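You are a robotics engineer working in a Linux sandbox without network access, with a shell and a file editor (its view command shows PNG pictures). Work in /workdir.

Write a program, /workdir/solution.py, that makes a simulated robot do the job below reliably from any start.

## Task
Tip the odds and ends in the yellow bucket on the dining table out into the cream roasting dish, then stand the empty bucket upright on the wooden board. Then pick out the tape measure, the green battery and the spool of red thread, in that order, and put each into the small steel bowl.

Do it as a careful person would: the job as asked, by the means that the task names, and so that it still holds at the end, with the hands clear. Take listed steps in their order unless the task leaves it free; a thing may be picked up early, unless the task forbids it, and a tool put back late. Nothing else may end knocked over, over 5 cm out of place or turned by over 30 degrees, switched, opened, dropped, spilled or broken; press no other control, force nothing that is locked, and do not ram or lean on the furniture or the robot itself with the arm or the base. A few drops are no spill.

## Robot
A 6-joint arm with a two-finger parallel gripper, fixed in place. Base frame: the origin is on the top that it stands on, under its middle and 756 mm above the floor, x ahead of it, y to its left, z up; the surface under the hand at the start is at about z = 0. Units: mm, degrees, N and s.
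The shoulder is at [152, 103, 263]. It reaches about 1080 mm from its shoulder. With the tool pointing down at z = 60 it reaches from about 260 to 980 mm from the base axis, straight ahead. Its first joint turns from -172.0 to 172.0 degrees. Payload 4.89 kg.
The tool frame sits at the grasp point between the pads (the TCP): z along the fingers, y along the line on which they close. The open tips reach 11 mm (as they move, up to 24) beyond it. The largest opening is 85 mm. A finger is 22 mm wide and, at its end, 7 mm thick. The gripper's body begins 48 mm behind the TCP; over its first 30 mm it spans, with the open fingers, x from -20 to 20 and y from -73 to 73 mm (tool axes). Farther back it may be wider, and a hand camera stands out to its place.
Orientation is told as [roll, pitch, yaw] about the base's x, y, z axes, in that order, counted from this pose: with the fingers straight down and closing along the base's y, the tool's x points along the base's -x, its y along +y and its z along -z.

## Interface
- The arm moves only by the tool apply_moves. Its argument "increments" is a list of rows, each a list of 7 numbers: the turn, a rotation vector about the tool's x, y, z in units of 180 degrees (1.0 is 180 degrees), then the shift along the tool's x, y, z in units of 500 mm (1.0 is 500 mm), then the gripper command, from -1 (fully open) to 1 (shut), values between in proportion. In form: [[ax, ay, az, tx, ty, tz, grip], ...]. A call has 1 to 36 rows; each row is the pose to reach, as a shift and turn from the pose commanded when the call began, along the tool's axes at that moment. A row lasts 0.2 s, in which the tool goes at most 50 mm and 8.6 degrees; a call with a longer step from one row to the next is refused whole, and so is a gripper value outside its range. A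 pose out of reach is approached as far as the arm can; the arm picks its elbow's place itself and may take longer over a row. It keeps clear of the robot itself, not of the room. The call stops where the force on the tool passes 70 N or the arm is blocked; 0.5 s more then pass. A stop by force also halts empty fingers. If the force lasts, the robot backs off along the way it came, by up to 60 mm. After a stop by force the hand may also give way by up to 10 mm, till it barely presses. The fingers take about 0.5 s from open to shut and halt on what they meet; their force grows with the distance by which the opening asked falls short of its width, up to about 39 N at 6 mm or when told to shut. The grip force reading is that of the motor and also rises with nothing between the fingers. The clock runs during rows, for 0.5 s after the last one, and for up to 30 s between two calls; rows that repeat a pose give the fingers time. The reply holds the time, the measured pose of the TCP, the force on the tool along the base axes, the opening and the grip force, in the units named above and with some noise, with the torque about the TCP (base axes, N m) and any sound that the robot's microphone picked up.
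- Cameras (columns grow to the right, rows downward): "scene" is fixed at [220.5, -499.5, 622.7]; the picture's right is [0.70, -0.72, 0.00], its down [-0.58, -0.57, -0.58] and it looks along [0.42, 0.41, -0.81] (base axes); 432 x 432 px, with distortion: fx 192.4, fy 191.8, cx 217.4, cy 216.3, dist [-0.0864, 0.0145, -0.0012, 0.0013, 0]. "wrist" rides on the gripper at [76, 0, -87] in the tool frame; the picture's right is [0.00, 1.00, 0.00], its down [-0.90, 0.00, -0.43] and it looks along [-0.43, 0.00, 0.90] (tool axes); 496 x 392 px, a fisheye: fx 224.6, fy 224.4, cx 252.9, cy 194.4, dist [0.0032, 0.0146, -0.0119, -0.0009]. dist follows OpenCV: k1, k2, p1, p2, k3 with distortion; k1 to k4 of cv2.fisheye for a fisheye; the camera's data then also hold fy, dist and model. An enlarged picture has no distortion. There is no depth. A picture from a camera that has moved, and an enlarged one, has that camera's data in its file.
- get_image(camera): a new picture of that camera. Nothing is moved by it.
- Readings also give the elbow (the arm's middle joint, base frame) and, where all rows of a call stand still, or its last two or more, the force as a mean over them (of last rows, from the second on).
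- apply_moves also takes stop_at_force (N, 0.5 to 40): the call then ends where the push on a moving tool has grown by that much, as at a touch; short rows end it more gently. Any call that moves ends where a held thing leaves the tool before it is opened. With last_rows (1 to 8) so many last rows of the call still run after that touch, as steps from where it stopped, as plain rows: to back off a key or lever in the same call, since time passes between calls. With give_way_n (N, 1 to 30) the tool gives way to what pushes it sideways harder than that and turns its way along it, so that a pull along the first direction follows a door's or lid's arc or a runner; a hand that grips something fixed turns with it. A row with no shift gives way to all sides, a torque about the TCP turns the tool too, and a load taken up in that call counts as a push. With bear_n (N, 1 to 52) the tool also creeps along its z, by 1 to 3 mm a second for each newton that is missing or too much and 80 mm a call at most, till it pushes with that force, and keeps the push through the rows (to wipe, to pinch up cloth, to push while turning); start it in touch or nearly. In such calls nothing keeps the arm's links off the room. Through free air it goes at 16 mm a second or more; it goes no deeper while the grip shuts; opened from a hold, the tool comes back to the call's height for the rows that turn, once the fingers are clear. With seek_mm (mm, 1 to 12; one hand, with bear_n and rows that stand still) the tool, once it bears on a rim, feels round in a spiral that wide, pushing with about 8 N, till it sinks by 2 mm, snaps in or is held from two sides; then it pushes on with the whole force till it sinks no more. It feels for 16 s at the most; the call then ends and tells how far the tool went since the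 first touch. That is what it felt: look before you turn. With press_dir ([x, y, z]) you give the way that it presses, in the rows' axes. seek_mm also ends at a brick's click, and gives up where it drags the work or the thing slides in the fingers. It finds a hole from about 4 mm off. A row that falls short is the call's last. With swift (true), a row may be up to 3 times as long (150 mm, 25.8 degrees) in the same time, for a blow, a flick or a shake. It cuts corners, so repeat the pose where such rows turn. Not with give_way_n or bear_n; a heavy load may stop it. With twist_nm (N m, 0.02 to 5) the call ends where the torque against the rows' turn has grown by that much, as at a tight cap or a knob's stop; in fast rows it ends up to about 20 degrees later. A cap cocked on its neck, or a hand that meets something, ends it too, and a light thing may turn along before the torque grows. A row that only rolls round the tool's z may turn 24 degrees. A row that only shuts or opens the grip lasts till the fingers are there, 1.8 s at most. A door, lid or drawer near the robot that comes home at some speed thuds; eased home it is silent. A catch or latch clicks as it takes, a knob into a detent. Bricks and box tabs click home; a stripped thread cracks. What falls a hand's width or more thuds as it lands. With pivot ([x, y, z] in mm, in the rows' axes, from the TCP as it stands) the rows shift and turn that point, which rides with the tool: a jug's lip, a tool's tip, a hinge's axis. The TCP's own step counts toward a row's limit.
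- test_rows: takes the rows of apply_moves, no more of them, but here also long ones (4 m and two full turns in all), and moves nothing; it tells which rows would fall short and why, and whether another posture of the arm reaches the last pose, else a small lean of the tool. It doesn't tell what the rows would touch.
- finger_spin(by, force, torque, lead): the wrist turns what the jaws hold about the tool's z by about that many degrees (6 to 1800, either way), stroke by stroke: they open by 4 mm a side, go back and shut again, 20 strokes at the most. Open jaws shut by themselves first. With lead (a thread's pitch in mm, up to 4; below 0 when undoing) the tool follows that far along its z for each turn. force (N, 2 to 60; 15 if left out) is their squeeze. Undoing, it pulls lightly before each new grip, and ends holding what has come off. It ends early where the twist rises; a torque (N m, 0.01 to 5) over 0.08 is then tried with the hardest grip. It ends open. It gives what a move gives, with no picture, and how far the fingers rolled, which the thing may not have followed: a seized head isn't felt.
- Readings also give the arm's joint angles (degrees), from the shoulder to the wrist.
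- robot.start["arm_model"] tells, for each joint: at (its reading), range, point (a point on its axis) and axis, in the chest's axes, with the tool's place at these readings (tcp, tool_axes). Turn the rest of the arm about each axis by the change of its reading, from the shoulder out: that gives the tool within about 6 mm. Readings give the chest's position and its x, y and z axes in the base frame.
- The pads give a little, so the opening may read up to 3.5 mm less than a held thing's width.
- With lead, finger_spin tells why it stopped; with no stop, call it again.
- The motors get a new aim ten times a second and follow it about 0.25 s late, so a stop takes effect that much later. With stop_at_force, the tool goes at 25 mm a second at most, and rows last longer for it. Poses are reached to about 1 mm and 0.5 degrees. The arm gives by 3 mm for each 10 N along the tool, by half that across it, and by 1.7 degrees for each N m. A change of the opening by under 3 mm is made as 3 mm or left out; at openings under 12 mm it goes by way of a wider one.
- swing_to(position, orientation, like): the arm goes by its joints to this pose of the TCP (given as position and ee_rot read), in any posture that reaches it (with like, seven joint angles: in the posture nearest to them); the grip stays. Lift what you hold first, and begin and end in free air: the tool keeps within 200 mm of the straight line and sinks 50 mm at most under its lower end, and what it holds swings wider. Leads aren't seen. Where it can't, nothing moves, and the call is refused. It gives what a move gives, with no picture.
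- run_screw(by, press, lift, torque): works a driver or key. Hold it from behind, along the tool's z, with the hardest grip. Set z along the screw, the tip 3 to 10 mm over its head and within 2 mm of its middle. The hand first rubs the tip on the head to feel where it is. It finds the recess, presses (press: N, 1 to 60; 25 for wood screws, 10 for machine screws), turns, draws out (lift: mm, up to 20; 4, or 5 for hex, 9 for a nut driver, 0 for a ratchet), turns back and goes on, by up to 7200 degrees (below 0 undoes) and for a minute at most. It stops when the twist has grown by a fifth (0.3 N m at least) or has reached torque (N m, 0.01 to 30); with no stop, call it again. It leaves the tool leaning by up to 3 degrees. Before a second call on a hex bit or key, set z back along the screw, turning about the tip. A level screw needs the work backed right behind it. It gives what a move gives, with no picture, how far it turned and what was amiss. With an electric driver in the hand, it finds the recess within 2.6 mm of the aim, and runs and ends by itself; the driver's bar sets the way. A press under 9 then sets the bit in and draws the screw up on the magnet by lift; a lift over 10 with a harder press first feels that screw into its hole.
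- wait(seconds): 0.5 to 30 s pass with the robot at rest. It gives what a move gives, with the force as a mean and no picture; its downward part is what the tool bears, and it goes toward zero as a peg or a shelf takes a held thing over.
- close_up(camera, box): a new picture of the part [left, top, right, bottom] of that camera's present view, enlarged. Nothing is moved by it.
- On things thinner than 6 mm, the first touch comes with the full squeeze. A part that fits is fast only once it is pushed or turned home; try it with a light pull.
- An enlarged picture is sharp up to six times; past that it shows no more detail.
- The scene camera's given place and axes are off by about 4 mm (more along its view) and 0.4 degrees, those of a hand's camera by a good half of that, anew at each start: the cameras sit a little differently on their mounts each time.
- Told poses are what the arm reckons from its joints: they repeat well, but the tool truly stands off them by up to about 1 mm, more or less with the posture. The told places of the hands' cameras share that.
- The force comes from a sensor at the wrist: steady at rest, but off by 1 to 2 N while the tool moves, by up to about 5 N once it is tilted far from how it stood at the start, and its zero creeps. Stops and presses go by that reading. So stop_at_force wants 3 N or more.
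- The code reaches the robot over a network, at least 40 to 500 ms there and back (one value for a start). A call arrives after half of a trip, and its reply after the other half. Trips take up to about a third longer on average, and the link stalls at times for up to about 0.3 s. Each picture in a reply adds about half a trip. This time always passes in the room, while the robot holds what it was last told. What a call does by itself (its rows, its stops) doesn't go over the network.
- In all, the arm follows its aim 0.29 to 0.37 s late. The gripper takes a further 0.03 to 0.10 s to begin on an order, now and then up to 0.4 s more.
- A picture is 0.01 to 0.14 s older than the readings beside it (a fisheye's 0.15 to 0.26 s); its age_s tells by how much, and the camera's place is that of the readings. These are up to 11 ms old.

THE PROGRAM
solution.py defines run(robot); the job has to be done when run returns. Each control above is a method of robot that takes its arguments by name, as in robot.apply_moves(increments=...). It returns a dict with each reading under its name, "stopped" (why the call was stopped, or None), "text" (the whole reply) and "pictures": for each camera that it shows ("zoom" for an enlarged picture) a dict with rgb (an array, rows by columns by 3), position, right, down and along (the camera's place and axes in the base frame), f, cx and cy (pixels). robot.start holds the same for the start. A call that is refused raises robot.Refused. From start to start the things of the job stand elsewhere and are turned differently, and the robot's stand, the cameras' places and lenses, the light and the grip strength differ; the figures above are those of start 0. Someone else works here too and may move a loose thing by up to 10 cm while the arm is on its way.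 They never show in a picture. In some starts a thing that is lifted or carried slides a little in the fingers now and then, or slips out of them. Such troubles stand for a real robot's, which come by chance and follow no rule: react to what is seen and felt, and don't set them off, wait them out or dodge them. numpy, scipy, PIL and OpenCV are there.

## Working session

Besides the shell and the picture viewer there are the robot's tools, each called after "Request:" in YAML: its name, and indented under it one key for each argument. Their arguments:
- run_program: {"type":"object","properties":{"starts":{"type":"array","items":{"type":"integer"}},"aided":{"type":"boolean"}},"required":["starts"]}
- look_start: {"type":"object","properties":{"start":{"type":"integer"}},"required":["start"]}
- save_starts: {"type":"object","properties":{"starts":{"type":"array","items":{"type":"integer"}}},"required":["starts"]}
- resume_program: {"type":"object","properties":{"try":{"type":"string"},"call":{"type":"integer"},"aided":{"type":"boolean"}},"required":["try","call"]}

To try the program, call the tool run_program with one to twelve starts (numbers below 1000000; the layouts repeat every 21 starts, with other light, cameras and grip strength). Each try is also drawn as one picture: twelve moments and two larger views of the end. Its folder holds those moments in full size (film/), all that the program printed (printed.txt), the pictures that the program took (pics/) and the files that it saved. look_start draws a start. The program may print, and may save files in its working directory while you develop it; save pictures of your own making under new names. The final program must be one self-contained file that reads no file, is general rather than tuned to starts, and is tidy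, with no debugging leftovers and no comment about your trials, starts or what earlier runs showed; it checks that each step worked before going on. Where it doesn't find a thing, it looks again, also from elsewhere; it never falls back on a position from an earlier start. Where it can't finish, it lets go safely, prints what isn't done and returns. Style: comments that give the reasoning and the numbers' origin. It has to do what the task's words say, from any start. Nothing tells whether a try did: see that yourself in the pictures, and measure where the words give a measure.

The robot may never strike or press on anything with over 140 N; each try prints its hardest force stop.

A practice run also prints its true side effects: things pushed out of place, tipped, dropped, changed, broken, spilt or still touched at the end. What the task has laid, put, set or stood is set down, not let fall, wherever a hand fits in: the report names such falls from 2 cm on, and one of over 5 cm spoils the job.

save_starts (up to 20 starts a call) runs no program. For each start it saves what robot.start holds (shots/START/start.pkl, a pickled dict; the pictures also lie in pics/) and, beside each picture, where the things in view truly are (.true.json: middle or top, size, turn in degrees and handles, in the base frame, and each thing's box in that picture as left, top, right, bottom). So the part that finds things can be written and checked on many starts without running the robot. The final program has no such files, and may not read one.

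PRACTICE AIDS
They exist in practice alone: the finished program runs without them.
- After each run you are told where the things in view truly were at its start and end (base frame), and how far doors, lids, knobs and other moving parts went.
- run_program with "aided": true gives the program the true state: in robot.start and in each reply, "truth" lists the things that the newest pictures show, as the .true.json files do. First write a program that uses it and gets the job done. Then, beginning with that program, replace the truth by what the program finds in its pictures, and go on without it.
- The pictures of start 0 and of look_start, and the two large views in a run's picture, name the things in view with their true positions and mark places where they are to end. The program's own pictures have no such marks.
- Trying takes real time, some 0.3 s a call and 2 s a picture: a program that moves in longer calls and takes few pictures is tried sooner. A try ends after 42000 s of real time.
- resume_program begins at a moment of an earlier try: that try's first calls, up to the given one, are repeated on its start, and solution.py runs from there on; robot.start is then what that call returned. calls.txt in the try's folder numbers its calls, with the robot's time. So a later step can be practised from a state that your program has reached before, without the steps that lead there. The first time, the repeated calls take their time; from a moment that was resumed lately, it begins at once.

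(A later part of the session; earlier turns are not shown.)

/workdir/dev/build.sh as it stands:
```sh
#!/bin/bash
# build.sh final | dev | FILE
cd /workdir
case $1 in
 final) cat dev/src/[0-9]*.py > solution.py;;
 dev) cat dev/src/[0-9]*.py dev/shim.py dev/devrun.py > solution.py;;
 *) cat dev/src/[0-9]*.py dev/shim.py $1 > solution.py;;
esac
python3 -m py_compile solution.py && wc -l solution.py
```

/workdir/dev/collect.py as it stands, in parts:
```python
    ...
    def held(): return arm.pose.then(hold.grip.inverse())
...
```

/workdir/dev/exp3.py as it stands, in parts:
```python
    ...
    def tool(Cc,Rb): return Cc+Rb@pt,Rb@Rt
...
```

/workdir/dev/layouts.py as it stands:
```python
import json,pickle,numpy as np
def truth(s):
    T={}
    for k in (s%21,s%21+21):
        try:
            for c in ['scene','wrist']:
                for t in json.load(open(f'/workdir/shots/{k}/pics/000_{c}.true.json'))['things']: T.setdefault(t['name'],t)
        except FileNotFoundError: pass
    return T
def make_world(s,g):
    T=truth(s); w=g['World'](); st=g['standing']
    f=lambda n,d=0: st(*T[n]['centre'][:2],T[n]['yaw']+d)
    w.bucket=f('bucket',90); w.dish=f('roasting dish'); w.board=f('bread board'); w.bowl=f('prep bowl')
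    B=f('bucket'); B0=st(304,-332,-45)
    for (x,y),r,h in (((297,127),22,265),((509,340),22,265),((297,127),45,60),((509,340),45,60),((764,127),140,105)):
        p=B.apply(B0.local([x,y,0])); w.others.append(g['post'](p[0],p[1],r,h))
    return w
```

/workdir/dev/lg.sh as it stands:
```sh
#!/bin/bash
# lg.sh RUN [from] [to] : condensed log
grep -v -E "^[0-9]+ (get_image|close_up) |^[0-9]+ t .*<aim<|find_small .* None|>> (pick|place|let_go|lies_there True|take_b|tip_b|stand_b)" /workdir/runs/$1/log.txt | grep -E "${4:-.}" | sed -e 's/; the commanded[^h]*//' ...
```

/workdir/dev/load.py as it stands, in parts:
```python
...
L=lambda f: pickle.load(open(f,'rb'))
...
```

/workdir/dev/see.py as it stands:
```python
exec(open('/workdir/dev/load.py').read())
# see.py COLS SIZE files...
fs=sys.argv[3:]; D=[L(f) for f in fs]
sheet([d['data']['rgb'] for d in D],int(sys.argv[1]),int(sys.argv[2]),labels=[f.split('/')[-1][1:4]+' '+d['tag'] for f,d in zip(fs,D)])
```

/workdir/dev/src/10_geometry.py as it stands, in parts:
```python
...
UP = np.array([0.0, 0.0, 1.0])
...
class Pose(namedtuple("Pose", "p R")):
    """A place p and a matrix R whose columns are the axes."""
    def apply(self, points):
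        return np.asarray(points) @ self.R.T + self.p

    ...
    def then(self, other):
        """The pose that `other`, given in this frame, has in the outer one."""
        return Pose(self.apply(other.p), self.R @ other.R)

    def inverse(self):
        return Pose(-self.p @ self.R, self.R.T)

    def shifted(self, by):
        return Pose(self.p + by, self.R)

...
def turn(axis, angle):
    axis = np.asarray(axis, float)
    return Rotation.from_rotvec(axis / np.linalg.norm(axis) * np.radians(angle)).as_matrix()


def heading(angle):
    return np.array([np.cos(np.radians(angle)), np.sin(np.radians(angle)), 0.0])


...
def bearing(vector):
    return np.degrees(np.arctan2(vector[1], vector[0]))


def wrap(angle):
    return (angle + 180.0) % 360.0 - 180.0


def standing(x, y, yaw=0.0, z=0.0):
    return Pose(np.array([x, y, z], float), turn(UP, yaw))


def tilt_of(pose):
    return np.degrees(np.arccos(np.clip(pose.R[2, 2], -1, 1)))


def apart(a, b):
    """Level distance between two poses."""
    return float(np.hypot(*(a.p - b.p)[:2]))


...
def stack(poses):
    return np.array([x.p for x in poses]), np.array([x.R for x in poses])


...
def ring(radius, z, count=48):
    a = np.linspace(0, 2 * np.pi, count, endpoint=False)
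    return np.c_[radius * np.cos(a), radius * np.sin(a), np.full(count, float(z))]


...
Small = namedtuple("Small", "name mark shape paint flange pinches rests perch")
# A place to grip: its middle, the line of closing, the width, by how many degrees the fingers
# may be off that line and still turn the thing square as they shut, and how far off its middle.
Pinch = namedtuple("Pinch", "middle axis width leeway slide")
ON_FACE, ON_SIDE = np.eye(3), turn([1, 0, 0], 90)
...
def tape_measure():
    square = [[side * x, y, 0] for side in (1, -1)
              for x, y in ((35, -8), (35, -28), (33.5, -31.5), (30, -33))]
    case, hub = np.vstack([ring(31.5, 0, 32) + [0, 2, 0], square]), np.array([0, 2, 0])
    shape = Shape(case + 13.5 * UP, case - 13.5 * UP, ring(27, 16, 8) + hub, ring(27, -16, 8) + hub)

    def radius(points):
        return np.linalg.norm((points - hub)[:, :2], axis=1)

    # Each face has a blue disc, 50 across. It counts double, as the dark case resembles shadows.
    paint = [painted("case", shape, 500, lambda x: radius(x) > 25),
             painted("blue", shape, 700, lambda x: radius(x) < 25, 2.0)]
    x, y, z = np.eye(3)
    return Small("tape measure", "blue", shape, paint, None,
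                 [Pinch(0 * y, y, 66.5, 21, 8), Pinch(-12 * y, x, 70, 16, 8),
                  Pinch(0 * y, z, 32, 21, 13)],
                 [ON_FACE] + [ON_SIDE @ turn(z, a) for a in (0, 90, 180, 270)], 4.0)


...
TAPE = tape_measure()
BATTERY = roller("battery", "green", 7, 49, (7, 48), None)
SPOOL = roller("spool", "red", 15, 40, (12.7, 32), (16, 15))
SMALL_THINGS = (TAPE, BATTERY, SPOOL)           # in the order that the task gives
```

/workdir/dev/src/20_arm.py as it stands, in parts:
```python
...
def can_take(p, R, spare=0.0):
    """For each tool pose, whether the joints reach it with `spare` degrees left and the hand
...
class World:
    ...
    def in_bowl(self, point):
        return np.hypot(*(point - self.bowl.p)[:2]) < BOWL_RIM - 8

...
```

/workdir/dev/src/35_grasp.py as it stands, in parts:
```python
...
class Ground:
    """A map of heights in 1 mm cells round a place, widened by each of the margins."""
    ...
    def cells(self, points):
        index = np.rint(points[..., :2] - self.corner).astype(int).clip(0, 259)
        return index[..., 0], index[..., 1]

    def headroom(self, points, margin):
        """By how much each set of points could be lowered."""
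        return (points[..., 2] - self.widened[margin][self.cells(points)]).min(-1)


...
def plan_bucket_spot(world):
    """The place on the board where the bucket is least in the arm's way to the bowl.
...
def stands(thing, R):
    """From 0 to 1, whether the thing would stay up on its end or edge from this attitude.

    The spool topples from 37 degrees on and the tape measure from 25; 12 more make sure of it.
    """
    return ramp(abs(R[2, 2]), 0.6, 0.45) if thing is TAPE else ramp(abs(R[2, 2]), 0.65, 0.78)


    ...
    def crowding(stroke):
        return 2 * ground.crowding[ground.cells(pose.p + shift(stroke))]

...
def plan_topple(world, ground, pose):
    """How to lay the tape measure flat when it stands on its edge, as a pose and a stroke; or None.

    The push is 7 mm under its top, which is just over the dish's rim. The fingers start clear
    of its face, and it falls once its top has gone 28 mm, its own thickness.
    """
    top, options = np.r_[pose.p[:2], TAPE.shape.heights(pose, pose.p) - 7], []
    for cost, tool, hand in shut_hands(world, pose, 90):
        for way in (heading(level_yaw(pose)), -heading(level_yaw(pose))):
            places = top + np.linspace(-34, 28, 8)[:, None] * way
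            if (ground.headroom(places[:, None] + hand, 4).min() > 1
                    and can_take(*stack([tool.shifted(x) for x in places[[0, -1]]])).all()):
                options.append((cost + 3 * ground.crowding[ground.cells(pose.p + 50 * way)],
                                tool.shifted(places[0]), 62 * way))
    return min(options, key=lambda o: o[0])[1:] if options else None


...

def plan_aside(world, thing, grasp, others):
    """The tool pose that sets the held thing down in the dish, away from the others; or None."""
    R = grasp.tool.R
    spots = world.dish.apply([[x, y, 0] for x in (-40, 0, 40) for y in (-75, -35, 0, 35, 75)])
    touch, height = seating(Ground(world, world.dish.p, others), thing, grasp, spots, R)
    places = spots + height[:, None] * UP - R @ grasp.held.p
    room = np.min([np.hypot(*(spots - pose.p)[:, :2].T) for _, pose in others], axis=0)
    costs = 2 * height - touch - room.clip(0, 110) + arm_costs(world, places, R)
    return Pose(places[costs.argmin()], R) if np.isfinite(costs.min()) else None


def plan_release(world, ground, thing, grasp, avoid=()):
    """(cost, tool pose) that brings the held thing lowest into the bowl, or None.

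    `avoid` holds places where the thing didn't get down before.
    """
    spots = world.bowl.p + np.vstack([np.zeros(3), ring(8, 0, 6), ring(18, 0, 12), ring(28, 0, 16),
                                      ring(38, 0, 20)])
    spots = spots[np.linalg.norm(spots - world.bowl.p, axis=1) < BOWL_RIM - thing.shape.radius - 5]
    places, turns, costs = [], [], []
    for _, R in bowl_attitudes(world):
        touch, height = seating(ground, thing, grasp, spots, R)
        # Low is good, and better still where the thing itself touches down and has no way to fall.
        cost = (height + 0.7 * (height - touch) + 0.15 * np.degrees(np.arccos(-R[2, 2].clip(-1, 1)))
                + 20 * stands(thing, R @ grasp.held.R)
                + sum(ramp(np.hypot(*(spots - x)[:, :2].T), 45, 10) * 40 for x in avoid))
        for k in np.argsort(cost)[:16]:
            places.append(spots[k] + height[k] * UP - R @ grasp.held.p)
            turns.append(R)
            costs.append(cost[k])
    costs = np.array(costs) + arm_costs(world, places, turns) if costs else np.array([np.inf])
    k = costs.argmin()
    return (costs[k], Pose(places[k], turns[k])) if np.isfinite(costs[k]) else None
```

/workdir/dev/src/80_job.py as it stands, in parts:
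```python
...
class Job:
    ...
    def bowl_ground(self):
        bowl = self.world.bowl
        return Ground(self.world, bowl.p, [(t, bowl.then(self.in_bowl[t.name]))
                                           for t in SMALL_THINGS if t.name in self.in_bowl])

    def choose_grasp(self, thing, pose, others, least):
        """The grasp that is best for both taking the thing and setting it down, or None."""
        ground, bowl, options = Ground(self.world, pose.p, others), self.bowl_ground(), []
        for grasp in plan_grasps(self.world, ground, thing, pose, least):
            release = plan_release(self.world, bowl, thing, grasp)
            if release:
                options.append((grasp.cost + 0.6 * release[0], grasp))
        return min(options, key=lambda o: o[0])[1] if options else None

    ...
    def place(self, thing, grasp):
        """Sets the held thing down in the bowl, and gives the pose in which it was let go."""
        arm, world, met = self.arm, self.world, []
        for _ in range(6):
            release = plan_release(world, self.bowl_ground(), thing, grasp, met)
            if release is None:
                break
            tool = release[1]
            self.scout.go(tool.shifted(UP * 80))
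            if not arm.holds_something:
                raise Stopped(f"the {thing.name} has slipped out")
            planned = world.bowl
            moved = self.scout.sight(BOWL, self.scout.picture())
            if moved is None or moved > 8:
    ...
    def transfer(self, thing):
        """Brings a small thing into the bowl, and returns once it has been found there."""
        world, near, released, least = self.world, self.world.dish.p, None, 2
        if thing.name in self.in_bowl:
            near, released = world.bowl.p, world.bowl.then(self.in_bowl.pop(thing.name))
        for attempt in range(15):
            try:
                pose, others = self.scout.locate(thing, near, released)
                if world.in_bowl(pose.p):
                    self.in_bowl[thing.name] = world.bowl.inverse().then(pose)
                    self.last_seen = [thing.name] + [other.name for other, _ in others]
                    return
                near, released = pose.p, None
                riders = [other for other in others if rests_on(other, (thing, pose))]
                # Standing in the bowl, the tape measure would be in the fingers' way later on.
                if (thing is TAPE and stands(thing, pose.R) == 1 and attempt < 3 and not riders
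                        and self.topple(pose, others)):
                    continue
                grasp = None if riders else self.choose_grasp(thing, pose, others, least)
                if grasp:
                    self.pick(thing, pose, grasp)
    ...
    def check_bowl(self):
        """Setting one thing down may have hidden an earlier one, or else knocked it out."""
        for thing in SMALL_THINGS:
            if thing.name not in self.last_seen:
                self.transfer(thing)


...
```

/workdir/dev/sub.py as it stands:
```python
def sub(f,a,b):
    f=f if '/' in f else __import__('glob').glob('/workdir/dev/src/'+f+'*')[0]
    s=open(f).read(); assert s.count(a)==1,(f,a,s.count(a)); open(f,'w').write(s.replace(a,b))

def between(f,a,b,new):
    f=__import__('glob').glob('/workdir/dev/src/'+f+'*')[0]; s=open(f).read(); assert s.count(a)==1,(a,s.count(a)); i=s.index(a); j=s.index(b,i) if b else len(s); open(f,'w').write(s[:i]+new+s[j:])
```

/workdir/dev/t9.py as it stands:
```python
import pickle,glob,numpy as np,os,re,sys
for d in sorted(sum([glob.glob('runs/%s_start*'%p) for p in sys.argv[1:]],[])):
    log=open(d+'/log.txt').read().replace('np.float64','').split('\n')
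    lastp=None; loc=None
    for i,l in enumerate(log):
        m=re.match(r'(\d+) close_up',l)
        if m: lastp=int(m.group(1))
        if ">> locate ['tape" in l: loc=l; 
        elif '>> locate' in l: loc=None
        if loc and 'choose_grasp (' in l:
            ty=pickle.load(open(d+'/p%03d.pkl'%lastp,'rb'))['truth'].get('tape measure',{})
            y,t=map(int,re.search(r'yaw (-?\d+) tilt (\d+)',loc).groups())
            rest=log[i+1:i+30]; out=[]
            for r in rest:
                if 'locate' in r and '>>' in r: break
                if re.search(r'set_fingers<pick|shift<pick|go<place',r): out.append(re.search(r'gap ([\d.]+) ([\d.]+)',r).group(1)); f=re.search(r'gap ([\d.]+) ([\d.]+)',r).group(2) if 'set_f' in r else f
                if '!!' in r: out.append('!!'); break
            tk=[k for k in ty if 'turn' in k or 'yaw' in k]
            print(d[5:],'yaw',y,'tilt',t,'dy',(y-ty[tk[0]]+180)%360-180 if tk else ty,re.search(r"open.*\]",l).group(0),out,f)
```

```bash
cd /workdir; for s in 019_start2007 019_start2006 019_start2005 019_start10 019_start25 019_start101 019_start102 018_start6 018_start7 018_start14 018_start16 018_start17 018_start18 018_start19; do echo == $s; dev/lg.sh $s 1 '$' "locate \['spool|choose|release cost" | tail -4 | cut -c1-150; done; ls runs/019_start2007/*.pkl | tail -4
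```

```text
== 019_start2007
  >> locate ['spool [565, -547, 26] yaw -13 tilt 2 err [-1, -1, 1]']
  >> choose_grasp ('cost 13 open 47 width 30 lean 36 z 37.5', [0.0, 0.0, 15.0])
  release cost 57 tcp z 68.5 lean 18 thing r 38 z 55 tilt 52 room 86
  >> locate ['spool [755, -267, 62] yaw 73 tilt 88 err [1, 0, 1]', 'tape measure [801, -270, 27] yaw -144 tilt 0 err [4, -1, -1]', 'battery [784, -318
== 019_start2006
  >> locate ['spool [811, -530, 20] yaw 134 tilt 90 err [0, 0, 0]']
  >> choose_grasp ('cost 11 open 56 width 40 lean 8 z 32.4', [-8.0, 0.0, 14.0])
  release cost 63 tcp z 66.5 lean 26 thing r 28 z 57 tilt 103 room 15
  >> locate ['spool [988, -282, 56] yaw -22 tilt 84 err [1, 0, -2]', 'tape measure [1008, -323, 46] yaw 108 tilt 90 err [24, -16, 18]', 'battery [953,
== 019_start2005
  >> locate ['spool [634, -538, 20] yaw 30 tilt 90 err [1, -1, 0]']
  >> choose_grasp ('cost 5 open 46 width 30 lean 0 z 34.7', [0.0, 0.0, 15.0])
  release cost 62 tcp z 72.0 lean 18 thing r 28 z 58 tilt 76 room 41
  >> locate ['spool [988, -145, 54] yaw 154 tilt 76 err [1, -1, 1]', 'tape measure [995, -117, 35] yaw -89 tilt 160 err [-1, -1, 9]', 'battery [956, -
== 019_start10
  >> locate ['spool [542, -484, 20] yaw -52 tilt 90 err [0, 0, 0]']
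  >> choose_grasp ('cost 5 open 56 width 40 lean 0 z 33.7', [0.0, 0.0, 14.0])
  release cost 61 tcp z 70.0 lean 18 thing r 28 z 57 tilt 87 room 18
  >> locate ['spool [962, -118, 51] yaw 56 tilt 80 err [0, -1, 0]', 'tape measure [996, -117, 27] yaw 103 tilt 0 err [0, -1, 0]', 'battery [972, -152,
== 019_start25
  >> locate ['spool [580, -402, 20] yaw -25 tilt 90 err [1, 0, 0]']
  >> choose_grasp ('cost 16 open 48 width 40 lean 16 z 38.0', [-0.0, 0.0, 19.0])
  release cost 54 tcp z 70.5 lean 10 thing r 38 z 52 tilt 90 room 28
  >> locate ['spool [937, -322, 43] yaw 174 tilt 73 err [2, 1, 2]', 'tape measure [892, -304, 27] yaw 66 tilt 0 err [1, 3, 1]', 'battery [881, -339, 5
== 019_start101
  >> locate ['spool [758, -484, 20] yaw 65 tilt 90 err [1, 0, 0]']
  >> choose_grasp ('cost 6 open 56 width 40 lean 0 z 33.7', [0.0, 0.0, 14.0])
  release cost 59 tcp z 70.3 lean 10 thing r 28 z 57 tilt 87 room 20
  >> locate ['spool [971, -298, 47] yaw -27 tilt 49 err [2, -1, 2]', 'tape measure [931, -271, 34] yaw 26 tilt 17 err [1, 0, 7]', 'battery [913, -295,
== 019_start102
  >> locate ['spool [537, -474, 20] yaw 75 tilt 90 err [1, 0, 0]']
  >> choose_grasp ('cost 9 open 42 width 30 lean 0 z 38.2', [0.0, 0.0, 18.0])
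  release cost 57 tcp z 73.8 lean 0 thing r 28 z 56 tilt 90 room 28
  >> locate ['spool [965, -148, 55] yaw -79 tilt 67 err [3, 3, 10]', 'tape measure [925, -120, 27] yaw 155 tilt 0 err [0, -2, -1]', 'battery [922, -16
== 018_start6
  >> locate ['spool [700, -515, 20] yaw 7 tilt 90 err [0, 0, 0]']
  >> choose_grasp ('cost 6 open 46 width 30 lean 0 z 34.7', [0.0, 0.0, 15.0])
  release cost 57 tcp z 70.3 lean 10 thing r 38 z 56 tilt 81 room 85
  >> locate ['spool [849, -244, 47] yaw 150 tilt 80 err [-1, 5, -8]', 'tape measure [891, -261, 27] yaw 155 tilt 0 err [2, -1, 0]', 'battery [883, -29
== 018_start7
  >> locate ['spool [478, -511, 20] yaw 101 tilt 90 err [0, -1, 0]']
  >> choose_grasp ('cost 27 open 38 width 30 lean 16 z 35.4', [13.0, 0.0, 20.0])
  release cost 60 tcp z 79.4 lean 10 thing r 38 z 58 tilt 65 room 38
  >> locate ['spool [877, -246, 54] yaw 149 tilt 73 err [-1, 0, 2]', 'tape measure [913, -229, 27] yaw 43 tilt 0 err [2, 2, 0]', 'battery [887, -218, 
== 018_start14
  >> locate ['spool [561, -423, 20] yaw 24 tilt 90 err [0, 0, 0]']
  >> choose_grasp ('cost 5 open 46 width 30 lean 0 z 34.7', [0.0, 0.0, 15.0])
  release cost 62 tcp z 74.3 lean 10 thing r 38 z 60 tilt 80 room 55
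  >> locate ['spool [934, -134, 52] yaw 111 tilt 78 err [1, 0, 1]', 'tape measure [972, -117, 27] yaw 47 tilt 0 err [2, 3, 0]', 'battery [948, -107, 4
== 018_start16
  >> locate ['spool [746, -545, 20] yaw -59 tilt 90 err [0, 1, 0]']
  >> choose_grasp ('cost 7 open 46 width 30 lean 0 z 34.7', [-0.0, 0.0, 15.0])
  release cost 60 tcp z 72.8 lean 10 thing r 38 z 58 tilt 99 room 79
  >> locate ['spool [791, -389, 57] yaw 34 tilt 74 err [1, 0, 3]', 'tape measure [820, -415, 27] yaw 119 tilt 0 err [3, -2, 0]', 'battery [806, -373, 
== 018_start17
  >> locate ['spool [735, -533, 20] yaw 64 tilt 90 err [-1, 2, 0]']
  >> choose_grasp ('cost 5 open 46 width 30 lean 0 z 34.7', [-0.0, 0.0, 15.0])
  release cost 58 tcp z 70.5 lean 10 thing r 38 z 56 tilt 80 room 72
  >> locate ['spool [897, -266, 51] yaw 67 tilt 75 err [0, 1, 1]', 'tape measure [932, -284, 27] yaw 131 tilt 0 err [0, 0, 0]', 'battery [906, -268, 2
== 018_start18
  >> locate ['spool [763, -531, 20] yaw 156 tilt 90 err [0, 0, 0]']
  >> choose_grasp ('cost 5 open 56 width 40 lean 0 z 33.7', [0.0, 0.0, 14.0])
  release cost 57 tcp z 70.4 lean 0 thing r 28 z 57 tilt 90 room 25
  >> locate ['spool [966, -102, 61] yaw 133 tilt 63 err [-1, -5, 13]', 'tape measure [927, -123, 27] yaw 116 tilt 0 err [0, -2, 0]']
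== 018_start19
  >> locate ['spool [689, -512, 20] yaw 5 tilt 90 err [1, -2, 0]']
  >> choose_grasp ('cost 26 open 49 width 30 lean 8 z 34.8', [13.0, 0.0, 17.0])
  release cost 57 tcp z 72.0 lean 10 thing r 38 z 56 tilt 82 room 28
  >> locate ['spool [733, -251, 54] yaw 69 tilt 78 err [0, 1, -2]', 'tape measure [752, -289, 34] yaw -178 tilt 15 err [1, 2, 8]', 'battery [777, -301
runs/019_start2007/p181.pkl
runs/019_start2007/p184.pkl
runs/019_start2007/p187.pkl
runs/019_start2007/p190.pkl
```

```bash
cd /workdir; for s in 019_start2007 019_start2006 019_start103 019_start2005 019_start25 019_start101; do n=$(grep close_up runs/$s/log.txt | tail -1 | cut -d' ' -f1); echo runs/$s/p$(printf %03d $n).pkl; done > dev/l.txt; python3 dev/see.py 3 400 $(cat dev/l.txt)
```

```text
(no output)
```

View /workdir/dev/m.png

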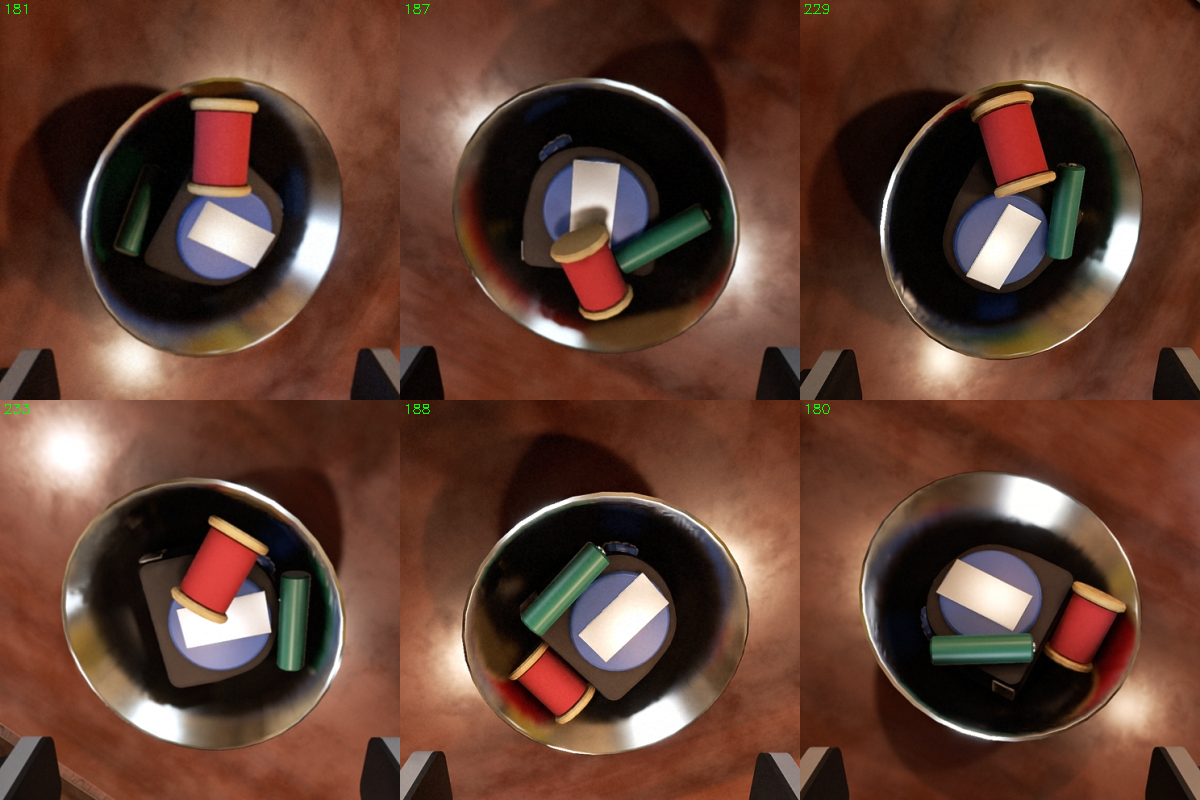

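```bash
cd /workdir; cat dev/t8.py; sed -n 1,18p dev/t7.py
```

```text
exec(open('/workdir/dev/load.py').read())
exec(open('/workdir/dev/layouts.py').read())
import multiprocessing as mp
def one(s):
    rng=np.random.default_rng(s); w=make_world(s,globals()); w.bucket=standing(*w.board.apply(plan_bucket_spot(w))[:2],0,16)
    J=Job.__new__(Job); J.world=w; o=[]
    J.in_bowl=[(TAPE,standing(0,0,rng.uniform(0,360),27)),(BATTERY,Pose(np.array([0,42,26.]),turn(UP,90)@ON_SIDE))]
    for k in range(2):
        pose=w.dish.then(standing(rng.uniform(-70,70),rng.uniform(-115,115),0,25)); t=time.time()
        g=J.choose_grasp(SPOOL,pose,[],2)
        if not g: o.append('NONE'); continue
        c,T=plan_release(w,J.bowl_ground(),SPOOL,g); P=T.then(g.held)
        o.append('gl%2.0f rl%2.0f tilt%3.0f r%2.0f z%2.0f fall%2.0f %.0fs'%(180-tilt_of(g.tool),180-tilt_of(T),tilt_of(P),apart(P,w.bowl),P.p[2],J.bowl_ground().headroom(P.apply(np.vstack([SPOOL.shape.skin(200)[0],SPOOL.shape.corners])),0),time.time()-t))
    for k in range(3):
        R=turn(UP,rng.uniform(0,360))@TAPE.rests[rng.integers(1,5)]; z=5-(TAPE.shape.corners@R[2]).min()
        pose=w.dish.then(Pose(np.array([rng.uniform(-66,66),rng.uniform(-116,116),z]),R)); p=plan_topple(w,Ground(w,pose.p,[]),pose)
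        o.append('NONE' if not p else 'T%2.0f'%(180-tilt_of(p[0])))
    return '%2d '%s+' | '.join(o)
with mp.Pool(2) as pool: print('\n'.join(pool.map(one,range(21))))
exec(open('/workdir/dev/load.py').read())
exec(open('/workdir/dev/layouts.py').read())
# Monte Carlo: rollers and tape jammed against the walls/corners of the dish; can they be got?
rng=np.random.default_rng(int(sys.argv[1])); N=int(sys.argv[2])
def jam(w,thing):
    rest=thing.rests[rng.choice([0,1,1,1] if thing is SPOOL else [1] if thing is BATTERY else [0,0,0,1,3])]
    R=turn(UP,rng.uniform(0,360) if rng.random()<.5 else 90*rng.integers(4))@rest
    c=thing.shape.corners@R.T; z=DISH_FLOOR-c[:,2].min()
    p=np.array([0,0,z]); sx,sy=rng.choice([-1,1],2); 
    def ok(p):
        P=c+p; return (np.interp(box_distance(P,*DISH_HALF,DISH_CORNER),*DISH_SECTION,right=99)<=P[:,2]+1e-6).all()
    corner=rng.random()<.7
    if not corner: p[0]=rng.uniform(-50,50)
    for _ in range(200):
        for d in ([sx*corner,0,0],[0,sy,0]):
            if ok(p+d): p=p+d
    return w.dish.then(Pose(p,R)),p
import collections; tally=collections.Counter()
```

```bash
cd /workdir; cat > dev/e.py <<'EOF'
exec(open('dev/sub.py').read())
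sub('10','''                 [Pinch(0 * y, y, 66.5, 21, 8), Pinch(-12 * y, x, 70, 16, 8),''','''                 [Pinch(0 * y, y, 66.5, 12, 8), Pinch(-12 * y, x, 70, 12, 8),''')
sub('10','''# A place to grip: its middle, the line of closing, the width, by how many degrees the fingers
# may be off that line and still turn the thing square as they shut, and how far off its middle.''','''# A place to grip: its middle, the line of closing, the width, by how many degrees the fingers
# may be off that line and still get a firm hold, and how far off its middle.''')
sub('35','''    of its face, and it falls once its top has gone 28 mm, its own thickness.
''','''    of its face, and it falls once its top has gone 28 mm, its own thickness. No wall may stand
    where it lands.
''')
sub('35','''            if (ground.headroom(places[:, None] + hand, 4).min() > 1
                    and can_take(*stack([tool.shifted(x) for x in places[[0, -1]]])).all()):
                options.append((cost + 3 * ground.crowding[ground.cells(pose.p + 50 * way)],
                                tool.shifted(places[0]), 62 * way))
''','''            landing = ground.widened[8][ground.cells(top + np.arange(20, 66, 5)[:, None] * way)]
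            if (landing.max() < 50 and ground.headroom(places[:, None] + hand, 4).min() > 1
                    and can_take(*stack([tool.shifted(x) for x in places[[0, -1]]])).all()):
                options.append((cost + landing.mean(), tool.shifted(places[0]), 62 * way))
''')
sub('35','''def plan_aside(world''','''def rolled_height(ground, thing, spots, R):
    """How low a round thing gets from these spots, by lying down and rolling up to 10 mm."""
    course = bearing(R[:, 2]) + 90
    body = spots[:, None] + thing.shape.points @ (turn(UP, course) @ ON_SIDE).T
    return -np.max([ground.headroom(body + by * heading(course), 0) for by in (-10, 0, 10)], axis=0)


def bedded_tape(bowl, released):
    """Where the tape measure comes to lie when it is let go flat in the bowl: its two corners
    and its round side touch the wall, which puts it 27 mm up and 5 mm towards that side."""
    course = bearing(released.R[:, 1])
    return standing(*(bowl.p + 5 * heading(course))[:2], course - 90, 27)


def plan_aside(world''')
sub('35','''    spots = world.bowl.p + np.vstack([np.zeros(3), ring(8, 0, 6), ring(18, 0, 12), ring(28, 0, 16),
                                      ring(38, 0, 20)])
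''','''    spots = world.bowl.p + np.vstack([np.zeros(3), ring(8, 0, 6), ring(18, 0, 12), ring(27, 0, 16),
                                      ring(33, 0, 18), ring(39, 0, 20)])
''')
sub('35','''        for k in np.argsort(cost)[:16]:
''','''        if thing is SPOOL:
            # On top of the tape measure it would stand out over the rim; beside it, it sinks in.
            cost += 0.6 * rolled_height(ground, thing, spots, R @ grasp.held.R)
        for k in np.argsort(cost)[:16]:
''')
sub('80','''                if world.in_bowl(pose.p):
''','''                if world.in_bowl(pose.p):
                    # In the dark bowl the case shows too badly to tell how it is turned.
                    if thing is TAPE and released and not stands(thing, released.R):
                        pose = bedded_tape(world.bowl, released)
''')
sub('80','''        for thing in SMALL_THINGS:
            if thing.name not in self.last_seen:
                self.transfer(thing)
''','''        for thing in [t for t in SMALL_THINGS if t.name not in self.last_seen]:
            self.transfer(thing)
''')
EOF
python3 dev/e.py; cat > dev/t8.py <<'EOF'
exec(open('/workdir/dev/load.py').read())
exec(open('/workdir/dev/layouts.py').read())
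import multiprocessing as mp
def one(s):
    rng=np.random.default_rng(s); w=make_world(s,globals()); w.bucket=standing(*w.board.apply(plan_bucket_spot(w))[:2],0,16)
    J=Job.__new__(Job); J.world=w; o=[]
    tp=bedded_tape(standing(0,0),standing(0,0,rng.uniform(0,360)))
    J.in_bowl={TAPE.name:tp}
    pose=w.dish.then(Pose(np.array([0,0,12.]),turn(UP,rng.uniform(0,360))@ON_SIDE))
    g=J.choose_grasp(BATTERY,pose,[],2); c,T=plan_release(w,J.bowl_ground(),BATTERY,g); B=w.bowl.inverse().then(T.then(g.held)); J.in_bowl[BATTERY.name]=B
    o.append('B a%4.0f r%2.0f z%2.0f'%(wrap(bearing(B.p)-tp.yaw+90),np.hypot(*B.p[:2]),B.p[2]))
    for k in range(3):
        pose=w.dish.then(standing(rng.uniform(-70,70),rng.uniform(-115,115),0,25)); t=time.time()
        if k: pose=Pose(pose.p-5*UP,turn(UP,rng.uniform(0,360))@ON_SIDE)
        g=J.choose_grasp(SPOOL,pose,[],2)
        if not g: o.append('NONE'); continue
        G=J.bowl_ground(); c,T=plan_release(w,G,SPOOL,g); P=T.then(g.held); L=w.bowl.inverse().then(P)
        o.append('w%d t%3.0f a%4.0f r%2.0f z%2.0f f%2.0f rest%2.0f'%(g.width,tilt_of(P),wrap(bearing(L.p)-tp.yaw+90),apart(P,w.bowl),P.p[2],G.headroom(P.apply(SPOOL.shape.points),0),rolled_height(G,SPOOL,P.p[None]*[1,1,0],P.R)[0]))
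    for k in range(3):
        R=turn(UP,rng.uniform(0,360))@TAPE.rests[rng.integers(1,5)]; z=5-(TAPE.shape.corners@R[2]).min()
        pose=w.dish.then(Pose(np.array([rng.uniform(-66,66),rng.uniform(-116,116),z]),R)); p=plan_topple(w,Ground(w,pose.p,[]),pose)
        o.append('N' if not p else 'T')
    return '%2d '%s+' | '.join(o)+' %.0fs'%(time.time()-t)
with mp.Pool(2) as pool: print('\n'.join(pool.map(one,range(21))))
EOF
OMP_NUM_THREADS=1 timeout 560 python3 dev/t8.py
```

```text
 0 B a  28 r27 z49 | w30 t 62 a -80 r39 z55 f 0 rest58 | w30 t 90 a 118 r27 z58 f 0 rest55 | w40 t 90 a -92 r33 z57 f-0 rest53 | T | T | T 6s
 1 B a -48 r33 z50 | w30 t 53 a  17 r27 z66 f-0 rest54 | w40 t 84 a-148 r18 z59 f 0 rest58 | w30 t 70 a  26 r39 z57 f 3 rest58 | T | T | T 7s
 2 B a  48 r33 z49 | w30 t 54 a -90 r39 z54 f 0 rest58 | w40 t 90 a -92 r33 z57 f 0 rest54 | w30 t 90 a 153 r27 z58 f-0 rest57 | T | T | T 9s
 3 B a   9 r27 z48 | w30 t 54 a -95 r39 z55 f 0 rest58 | w30 t 90 a-104 r27 z58 f 0 rest56 | w30 t 90 a-104 r27 z58 f 0 rest56 | T | T | T 7s
 4 B a  11 r33 z49 | w30 t 54 a -87 r39 z55 f 0 rest58 | w40 t 90 a -89 r33 z57 f 0 rest54 | w40 t 90 a -89 r33 z57 f 0 rest54 | T | T | T 7s
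 5 B a -28 r27 z49 | w30 t 47 a-127 r39 z58 f 1 rest58 | w40 t 90 a  87 r33 z57 f 0 rest54 | w30 t 90 a 175 r27 z58 f 0 rest57 | T | T | T 9s
 6 B a -99 r33 z49 | w30 t 46 a 113 r39 z57 f-0 rest58 | w40 t 97 a  21 r33 z55 f 0 rest54 | w30 t 90 a  19 r27 z57 f 0 rest54 | T | T | T 6s
 7 B a -17 r27 z49 | w30 t 54 a 100 r39 z55 f-0 rest58 | w40 t 93 a  98 r33 z57 f 0 rest52 | w40 t 90 a  98 r33 z57 f-0 rest52 | T | T | T 6s
 8 B a  -3 r33 z48 | w30 t 46 a-111 r39 z58 f 0 rest58 | w30 t 90 a-138 r27 z58 f 0 rest56 | w40 t 90 a  97 r33 z57 f-0 rest52 | T | T | T 8s
 9 B a -96 r33 z49 | w30 t 54 a   4 r33 z55 f 0 rest58 | w40 t 93 a   4 r33 z55 f-0 rest52 | w30 t 90 a   1 r27 z57 f-0 rest54 | T | T | T 8s
10 B a  63 r33 z50 | w30 t 49 a -29 r39 z57 f-0 rest58 | w30 t 99 a -29 r39 z55 f 0 rest58 | w40 t 86 a-117 r33 z57 f-0 rest52 | T | T | T 9s
11 B a-162 r27 z50 | w30 t 70 a -27 r27 z58 f 0 rest57 | w30 t 90 a -67 r39 z59 f 1 rest58 | w30 t 90 a -67 r39 z58 f 0 rest58 | T | T | T 7s
12 B a -34 r27 z49 | w30 t 52 a  79 r39 z57 f 1 rest58 | w40 t 90 a  79 r33 z57 f 0 rest54 | w40 t 90 a  79 r33 z57 f-0 rest54 | T | T | T 7s
13 B a  71 r33 z49 | w30 t 57 a -17 r39 z55 f-0 rest58 | w30 t 93 a  -9 r33 z57 f 0 rest49 | w30 t 64 a   1 r39 z55 f-0 rest58 | T | T | T 8s
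14 B a  18 r33 z48 | w30 t 50 a -70 r39 z59 f 0 rest58 | w40 t 87 a  98 r33 z57 f 0 rest53 | w30 t100 a  92 r39 z56 f 0 rest58 | T | T | T 6s
15 B a  74 r33 z49 | w30 t 62 a-108 r39 z56 f 2 rest58 | w30 t104 a -18 r39 z54 f 0 rest58 | w30 t 76 a -18 r39 z54 f 0 rest58 | T | T | T 6s
16 B a  39 r27 z49 | w30 t 54 a-105 r39 z56 f 1 rest58 | w40 t 90 a-111 r33 z57 f 0 rest52 | w40 t 90 a-111 r33 z57 f 0 rest52 | T | T | T 7s
17 B a  40 r27 z49 | w30 t 44 a 157 r39 z59 f 0 rest58 | w40 t 90 a-115 r33 z57 f 0 rest52 | w40 t 90 a-115 r33 z57 f 0 rest52 | T | T | T 9s
18 B a -10 r27 z49 | w30 t 54 a-136 r39 z57 f 0 rest58 | w40 t 90 a 110 r33 z57 f 0 rest53 | w30 t 90 a  80 r27 z57 f 0 rest56 | T | T | T 6s
19 B a  15 r27 z49 | w30 t 54 a-160 r39 z57 f 0 rest58 | w40 t 90 a-102 r33 z57 f-0 rest52 | w40 t 90 a-102 r33 z57 f-0 rest52 | T | T | T 8s
20 B a  13 r33 z48 | w30 t 54 a-145 r39 z55 f 0 rest58 | w30 t 97 a 125 r39 z56 f 0 rest58 | w30 t105 a 125 r39 z55 f 0 rest58 | T | T | T 7s
```

```bash
cd /workdir; cat > dev/e.py <<'EOF'
exec(open('dev/sub.py').read())
between('35','''def rolled_height(''','''def bedded_tape''','''def rolled_height(ground, thing, spots, R):
    """How low a round thing gets from these spots, by lying down and rolling up to 10 mm."""
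    axis, (radius, _, half) = R[:, 2] * np.copysign(1, R[2, 2]), thing.shape.corners.max(0)
    # From a slant it falls about its lowest edge, which takes its middle along.
    along = half * (1 - np.hypot(*axis[:2])) + radius * axis[2]
    course = bearing(axis) + 90
    lying = Pose(along * heading(course - 90), turn(UP, course) @ ON_SIDE)
    body = spots[:, None] + lying.apply(thing.shape.points)
    return -np.max([ground.headroom(body + by * heading(course), 0) for by in (-10, 0, 10)], axis=0)


''')
sub('35','''            cost += 0.6 * rolled_height(''','''            cost += rolled_height(''')
sub('35','''    `avoid` holds places where the thing didn't get down before.
''','''    `avoid` holds places that it is to keep away from.
''')
sub('80','''    def choose_grasp(self''','''    def kept_free(self, thing):
        """The widest gap in the bowl, along the tape measure's flat side, is kept for the spool."""
        tape = self.in_bowl.get(TAPE.name)
        return [self.world.bowl.then(tape).apply([0, -45, 0])] if tape and thing is BATTERY else []

    def choose_grasp(self''')
sub('80','''plan_release(self.world, bowl, thing, grasp)''','''plan_release(self.world, bowl, thing, grasp, self.kept_free(thing))''')
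sub('80','''            release = plan_release(world, self.bowl_ground(), thing, grasp, met)
''','''            avoid = self.kept_free(thing) + met
            release = plan_release(world, self.bowl_ground(), thing, grasp, avoid)
''')
sub('35','''def plan_release(world, ground, thing, grasp, avoid=()):''','''def plan_release(world, ground, thing, grasp, avoid):''')
sub('dev/t8.py','plan_release(w,J.bowl_ground(),BATTERY,g)','plan_release(w,J.bowl_ground(),BATTERY,g,J.kept_free(BATTERY))')
sub('dev/t8.py','plan_release(w,G,SPOOL,g)','plan_release(w,G,SPOOL,g,[])')
sub('dev/t8.py',"'w%d t%3.0f a%4.0f r%2.0f z%2.0f f%2.0f rest%2.0f'%(g.width,tilt_of(P),","'w%d t%3.0f o%4.1f a%4.0f r%2.0f z%2.0f f%2.0f R%2.0f'%(g.width,tilt_of(P),np.sign(P.R[2,2])*P.R[:,2]@heading(bearing(P.p-w.bowl.p)),")
sub('dev/t8.py',"    for k in range(3):\n        R=","    for k in range(0):\n        R=")
EOF
python3 dev/e.py; OMP_NUM_THREADS=1 timeout 560 python3 dev/t8.py
```

```text
 0 B a-152 r27 z50 | w30 t 62 o-0.5 a -12 r33 z59 f 0 R54 | w40 t 90 o 0.0 a -12 r33 z56 f 0 R51 | w40 t 90 o 0.0 a -12 r33 z56 f-0 R51 6s
 1 B a -68 r33 z51 | w30 t 53 o-0.1 a  17 r27 z66 f-0 R54 | w40 t 98 o-0.0 a  -8 r33 z60 f 4 R51 | w30 t 70 o-0.9 a  32 r33 z56 f 0 R58 6s
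 2 B a-172 r33 z50 | w30 t 62 o-0.5 a -32 r33 z63 f 0 R53 | w40 t 90 o 0.1 a   8 r33 z55 f 0 R51 | w30 t 90 o 0.1 a  -5 r27 z57 f 0 R53 8s
 3 B a 121 r18 z50 | w30 t 54 o-0.8 a  -9 r33 z55 f 0 R58 | w30 t 90 o-0.2 a -14 r27 z57 f 0 R53 | w40 t 90 o 0.0 a  -9 r33 z55 f-0 R52 6s
 4 B a 151 r33 z50 | w30 t 54 o-0.8 a -87 r39 z55 f 0 R58 | w30 t 90 o-0.0 a  -1 r27 z57 f 0 R52 | w30 t 90 o-0.0 a  -1 r27 z57 f 0 R52 6s
 5 B a 167 r33 z50 | w30 t 46 o-0.7 a -91 r39 z58 f-0 R58 | w40 t 90 o-0.2 a -13 r33 z55 f-0 R53 | w30 t 90 o-0.0 a  -5 r27 z57 f 0 R53 10s
 6 B a -99 r33 z49 | w30 t 46 o-0.7 a 113 r39 z57 f-0 R58 | w40 t 93 o-0.1 a  21 r33 z56 f 0 R54 | w30 t 90 o 0.4 a  19 r27 z57 f 0 R54 7s
 7 B a-162 r33 z50 | w30 t 54 o-0.8 a 100 r39 z55 f-0 R58 | w40 t 90 o 0.0 a  18 r33 z56 f 0 R51 | w30 t 90 o 0.1 a   5 r27 z57 f 0 R54 9s
 8 B a  97 r33 z49 | w30 t 46 o-0.7 a  -3 r33 z54 f 0 R58 | w30 t 90 o 0.5 a -25 r27 z58 f 0 R54 | w40 t 90 o-0.0 a -23 r33 z56 f 0 R54 9s
 9 B a -96 r33 z49 | w30 t 54 o-0.8 a   4 r33 z55 f 0 R58 | w40 t 93 o-0.1 a   4 r33 z55 f-0 R49 | w30 t 87 o-0.1 a   4 r33 z55 f 1 R49 6s
10 B a 123 r33 z51 | w30 t 54 o-0.7 a -29 r39 z57 f 0 R57 | w40 t 86 o 0.0 a-117 r33 z57 f 0 R52 | w40 t 86 o 0.0 a-117 r33 z57 f-0 R52 6s
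11 B a-162 r27 z50 | w30 t 70 o-0.6 a -27 r27 z58 f 0 R57 | w30 t 65 o-0.3 a -19 r33 z63 f 1 R48 | w30 t115 o-0.3 a -19 r33 z62 f 0 R48 8s
12 B a 139 r33 z50 | w30 t 54 o-0.3 a -21 r33 z64 f-0 R49 | w40 t 90 o 0.0 a  -1 r33 z55 f 0 R49 | w40 t 90 o-0.0 a  -1 r33 z55 f 0 R49 6s
13 B a  91 r33 z49 | w30 t 57 o-0.8 a -17 r39 z55 f-0 R58 | w30 t 89 o-0.0 a  -9 r33 z56 f 0 R50 | w30 t 59 o-0.9 a  19 r39 z53 f 0 R58 8s
14 B a-112 r18 z50 | w30 t 50 o-0.0 a  15 r27 z66 f 0 R55 | w40 t 92 o 0.0 a  -2 r33 z55 f 0 R51 | w40 t 88 o 0.0 a  -2 r33 z55 f 0 R51 6s
15 B a  94 r33 z49 | w30 t 62 o-0.9 a-108 r39 z56 f 2 R58 | w40 t 93 o 0.0 a  14 r33 z57 f-0 R52 | w40 t 93 o 0.0 a  14 r33 z57 f-0 R52 6s
16 B a-171 r33 z50 | w30 t 54 o-0.8 a -87 r39 z57 f 2 R58 | w40 t 90 o 0.0 a   9 r33 z56 f-0 R51 | w40 t 90 o-0.0 a   9 r33 z56 f-0 R51 9s
17 B a  85 r27 z50 | w30 t 44 o-0.6 a   5 r33 z57 f 0 R58 | w40 t 90 o-0.0 a-115 r33 z57 f 0 R52 | w40 t 90 o-0.0 a-115 r33 z57 f 0 R52 6s
18 B a 170 r27 z50 | w30 t 52 o-0.8 a -82 r39 z57 f 1 R58 | w40 t 90 o 0.0 a  10 r33 z56 f-0 R51 | w40 t 90 o 0.0 a  10 r33 z56 f-0 R51 7s
19 B a 158 r18 z50 | w30 t 52 o-0.8 a  74 r39 z59 f 2 R58 | w40 t 90 o-0.0 a  18 r33 z56 f-0 R51 | w40 t 90 o 0.0 a  18 r33 z56 f-0 R51 7s
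20 B a  93 r33 z49 | w30 t 54 o-0.8 a-145 r39 z55 f 0 R58 | w30 t 93 o 0.1 a   8 r27 z58 f 1 R53 | w30 t 90 o-0.3 a -14 r27 z57 f 0 R54 8s
```

```bash
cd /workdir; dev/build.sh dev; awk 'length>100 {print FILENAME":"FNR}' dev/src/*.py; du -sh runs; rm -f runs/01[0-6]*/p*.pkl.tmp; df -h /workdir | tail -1
```

```text
2261 solution.py
1.6G	runs
/dev/vda        252G  3.1G   79G   4% /
```

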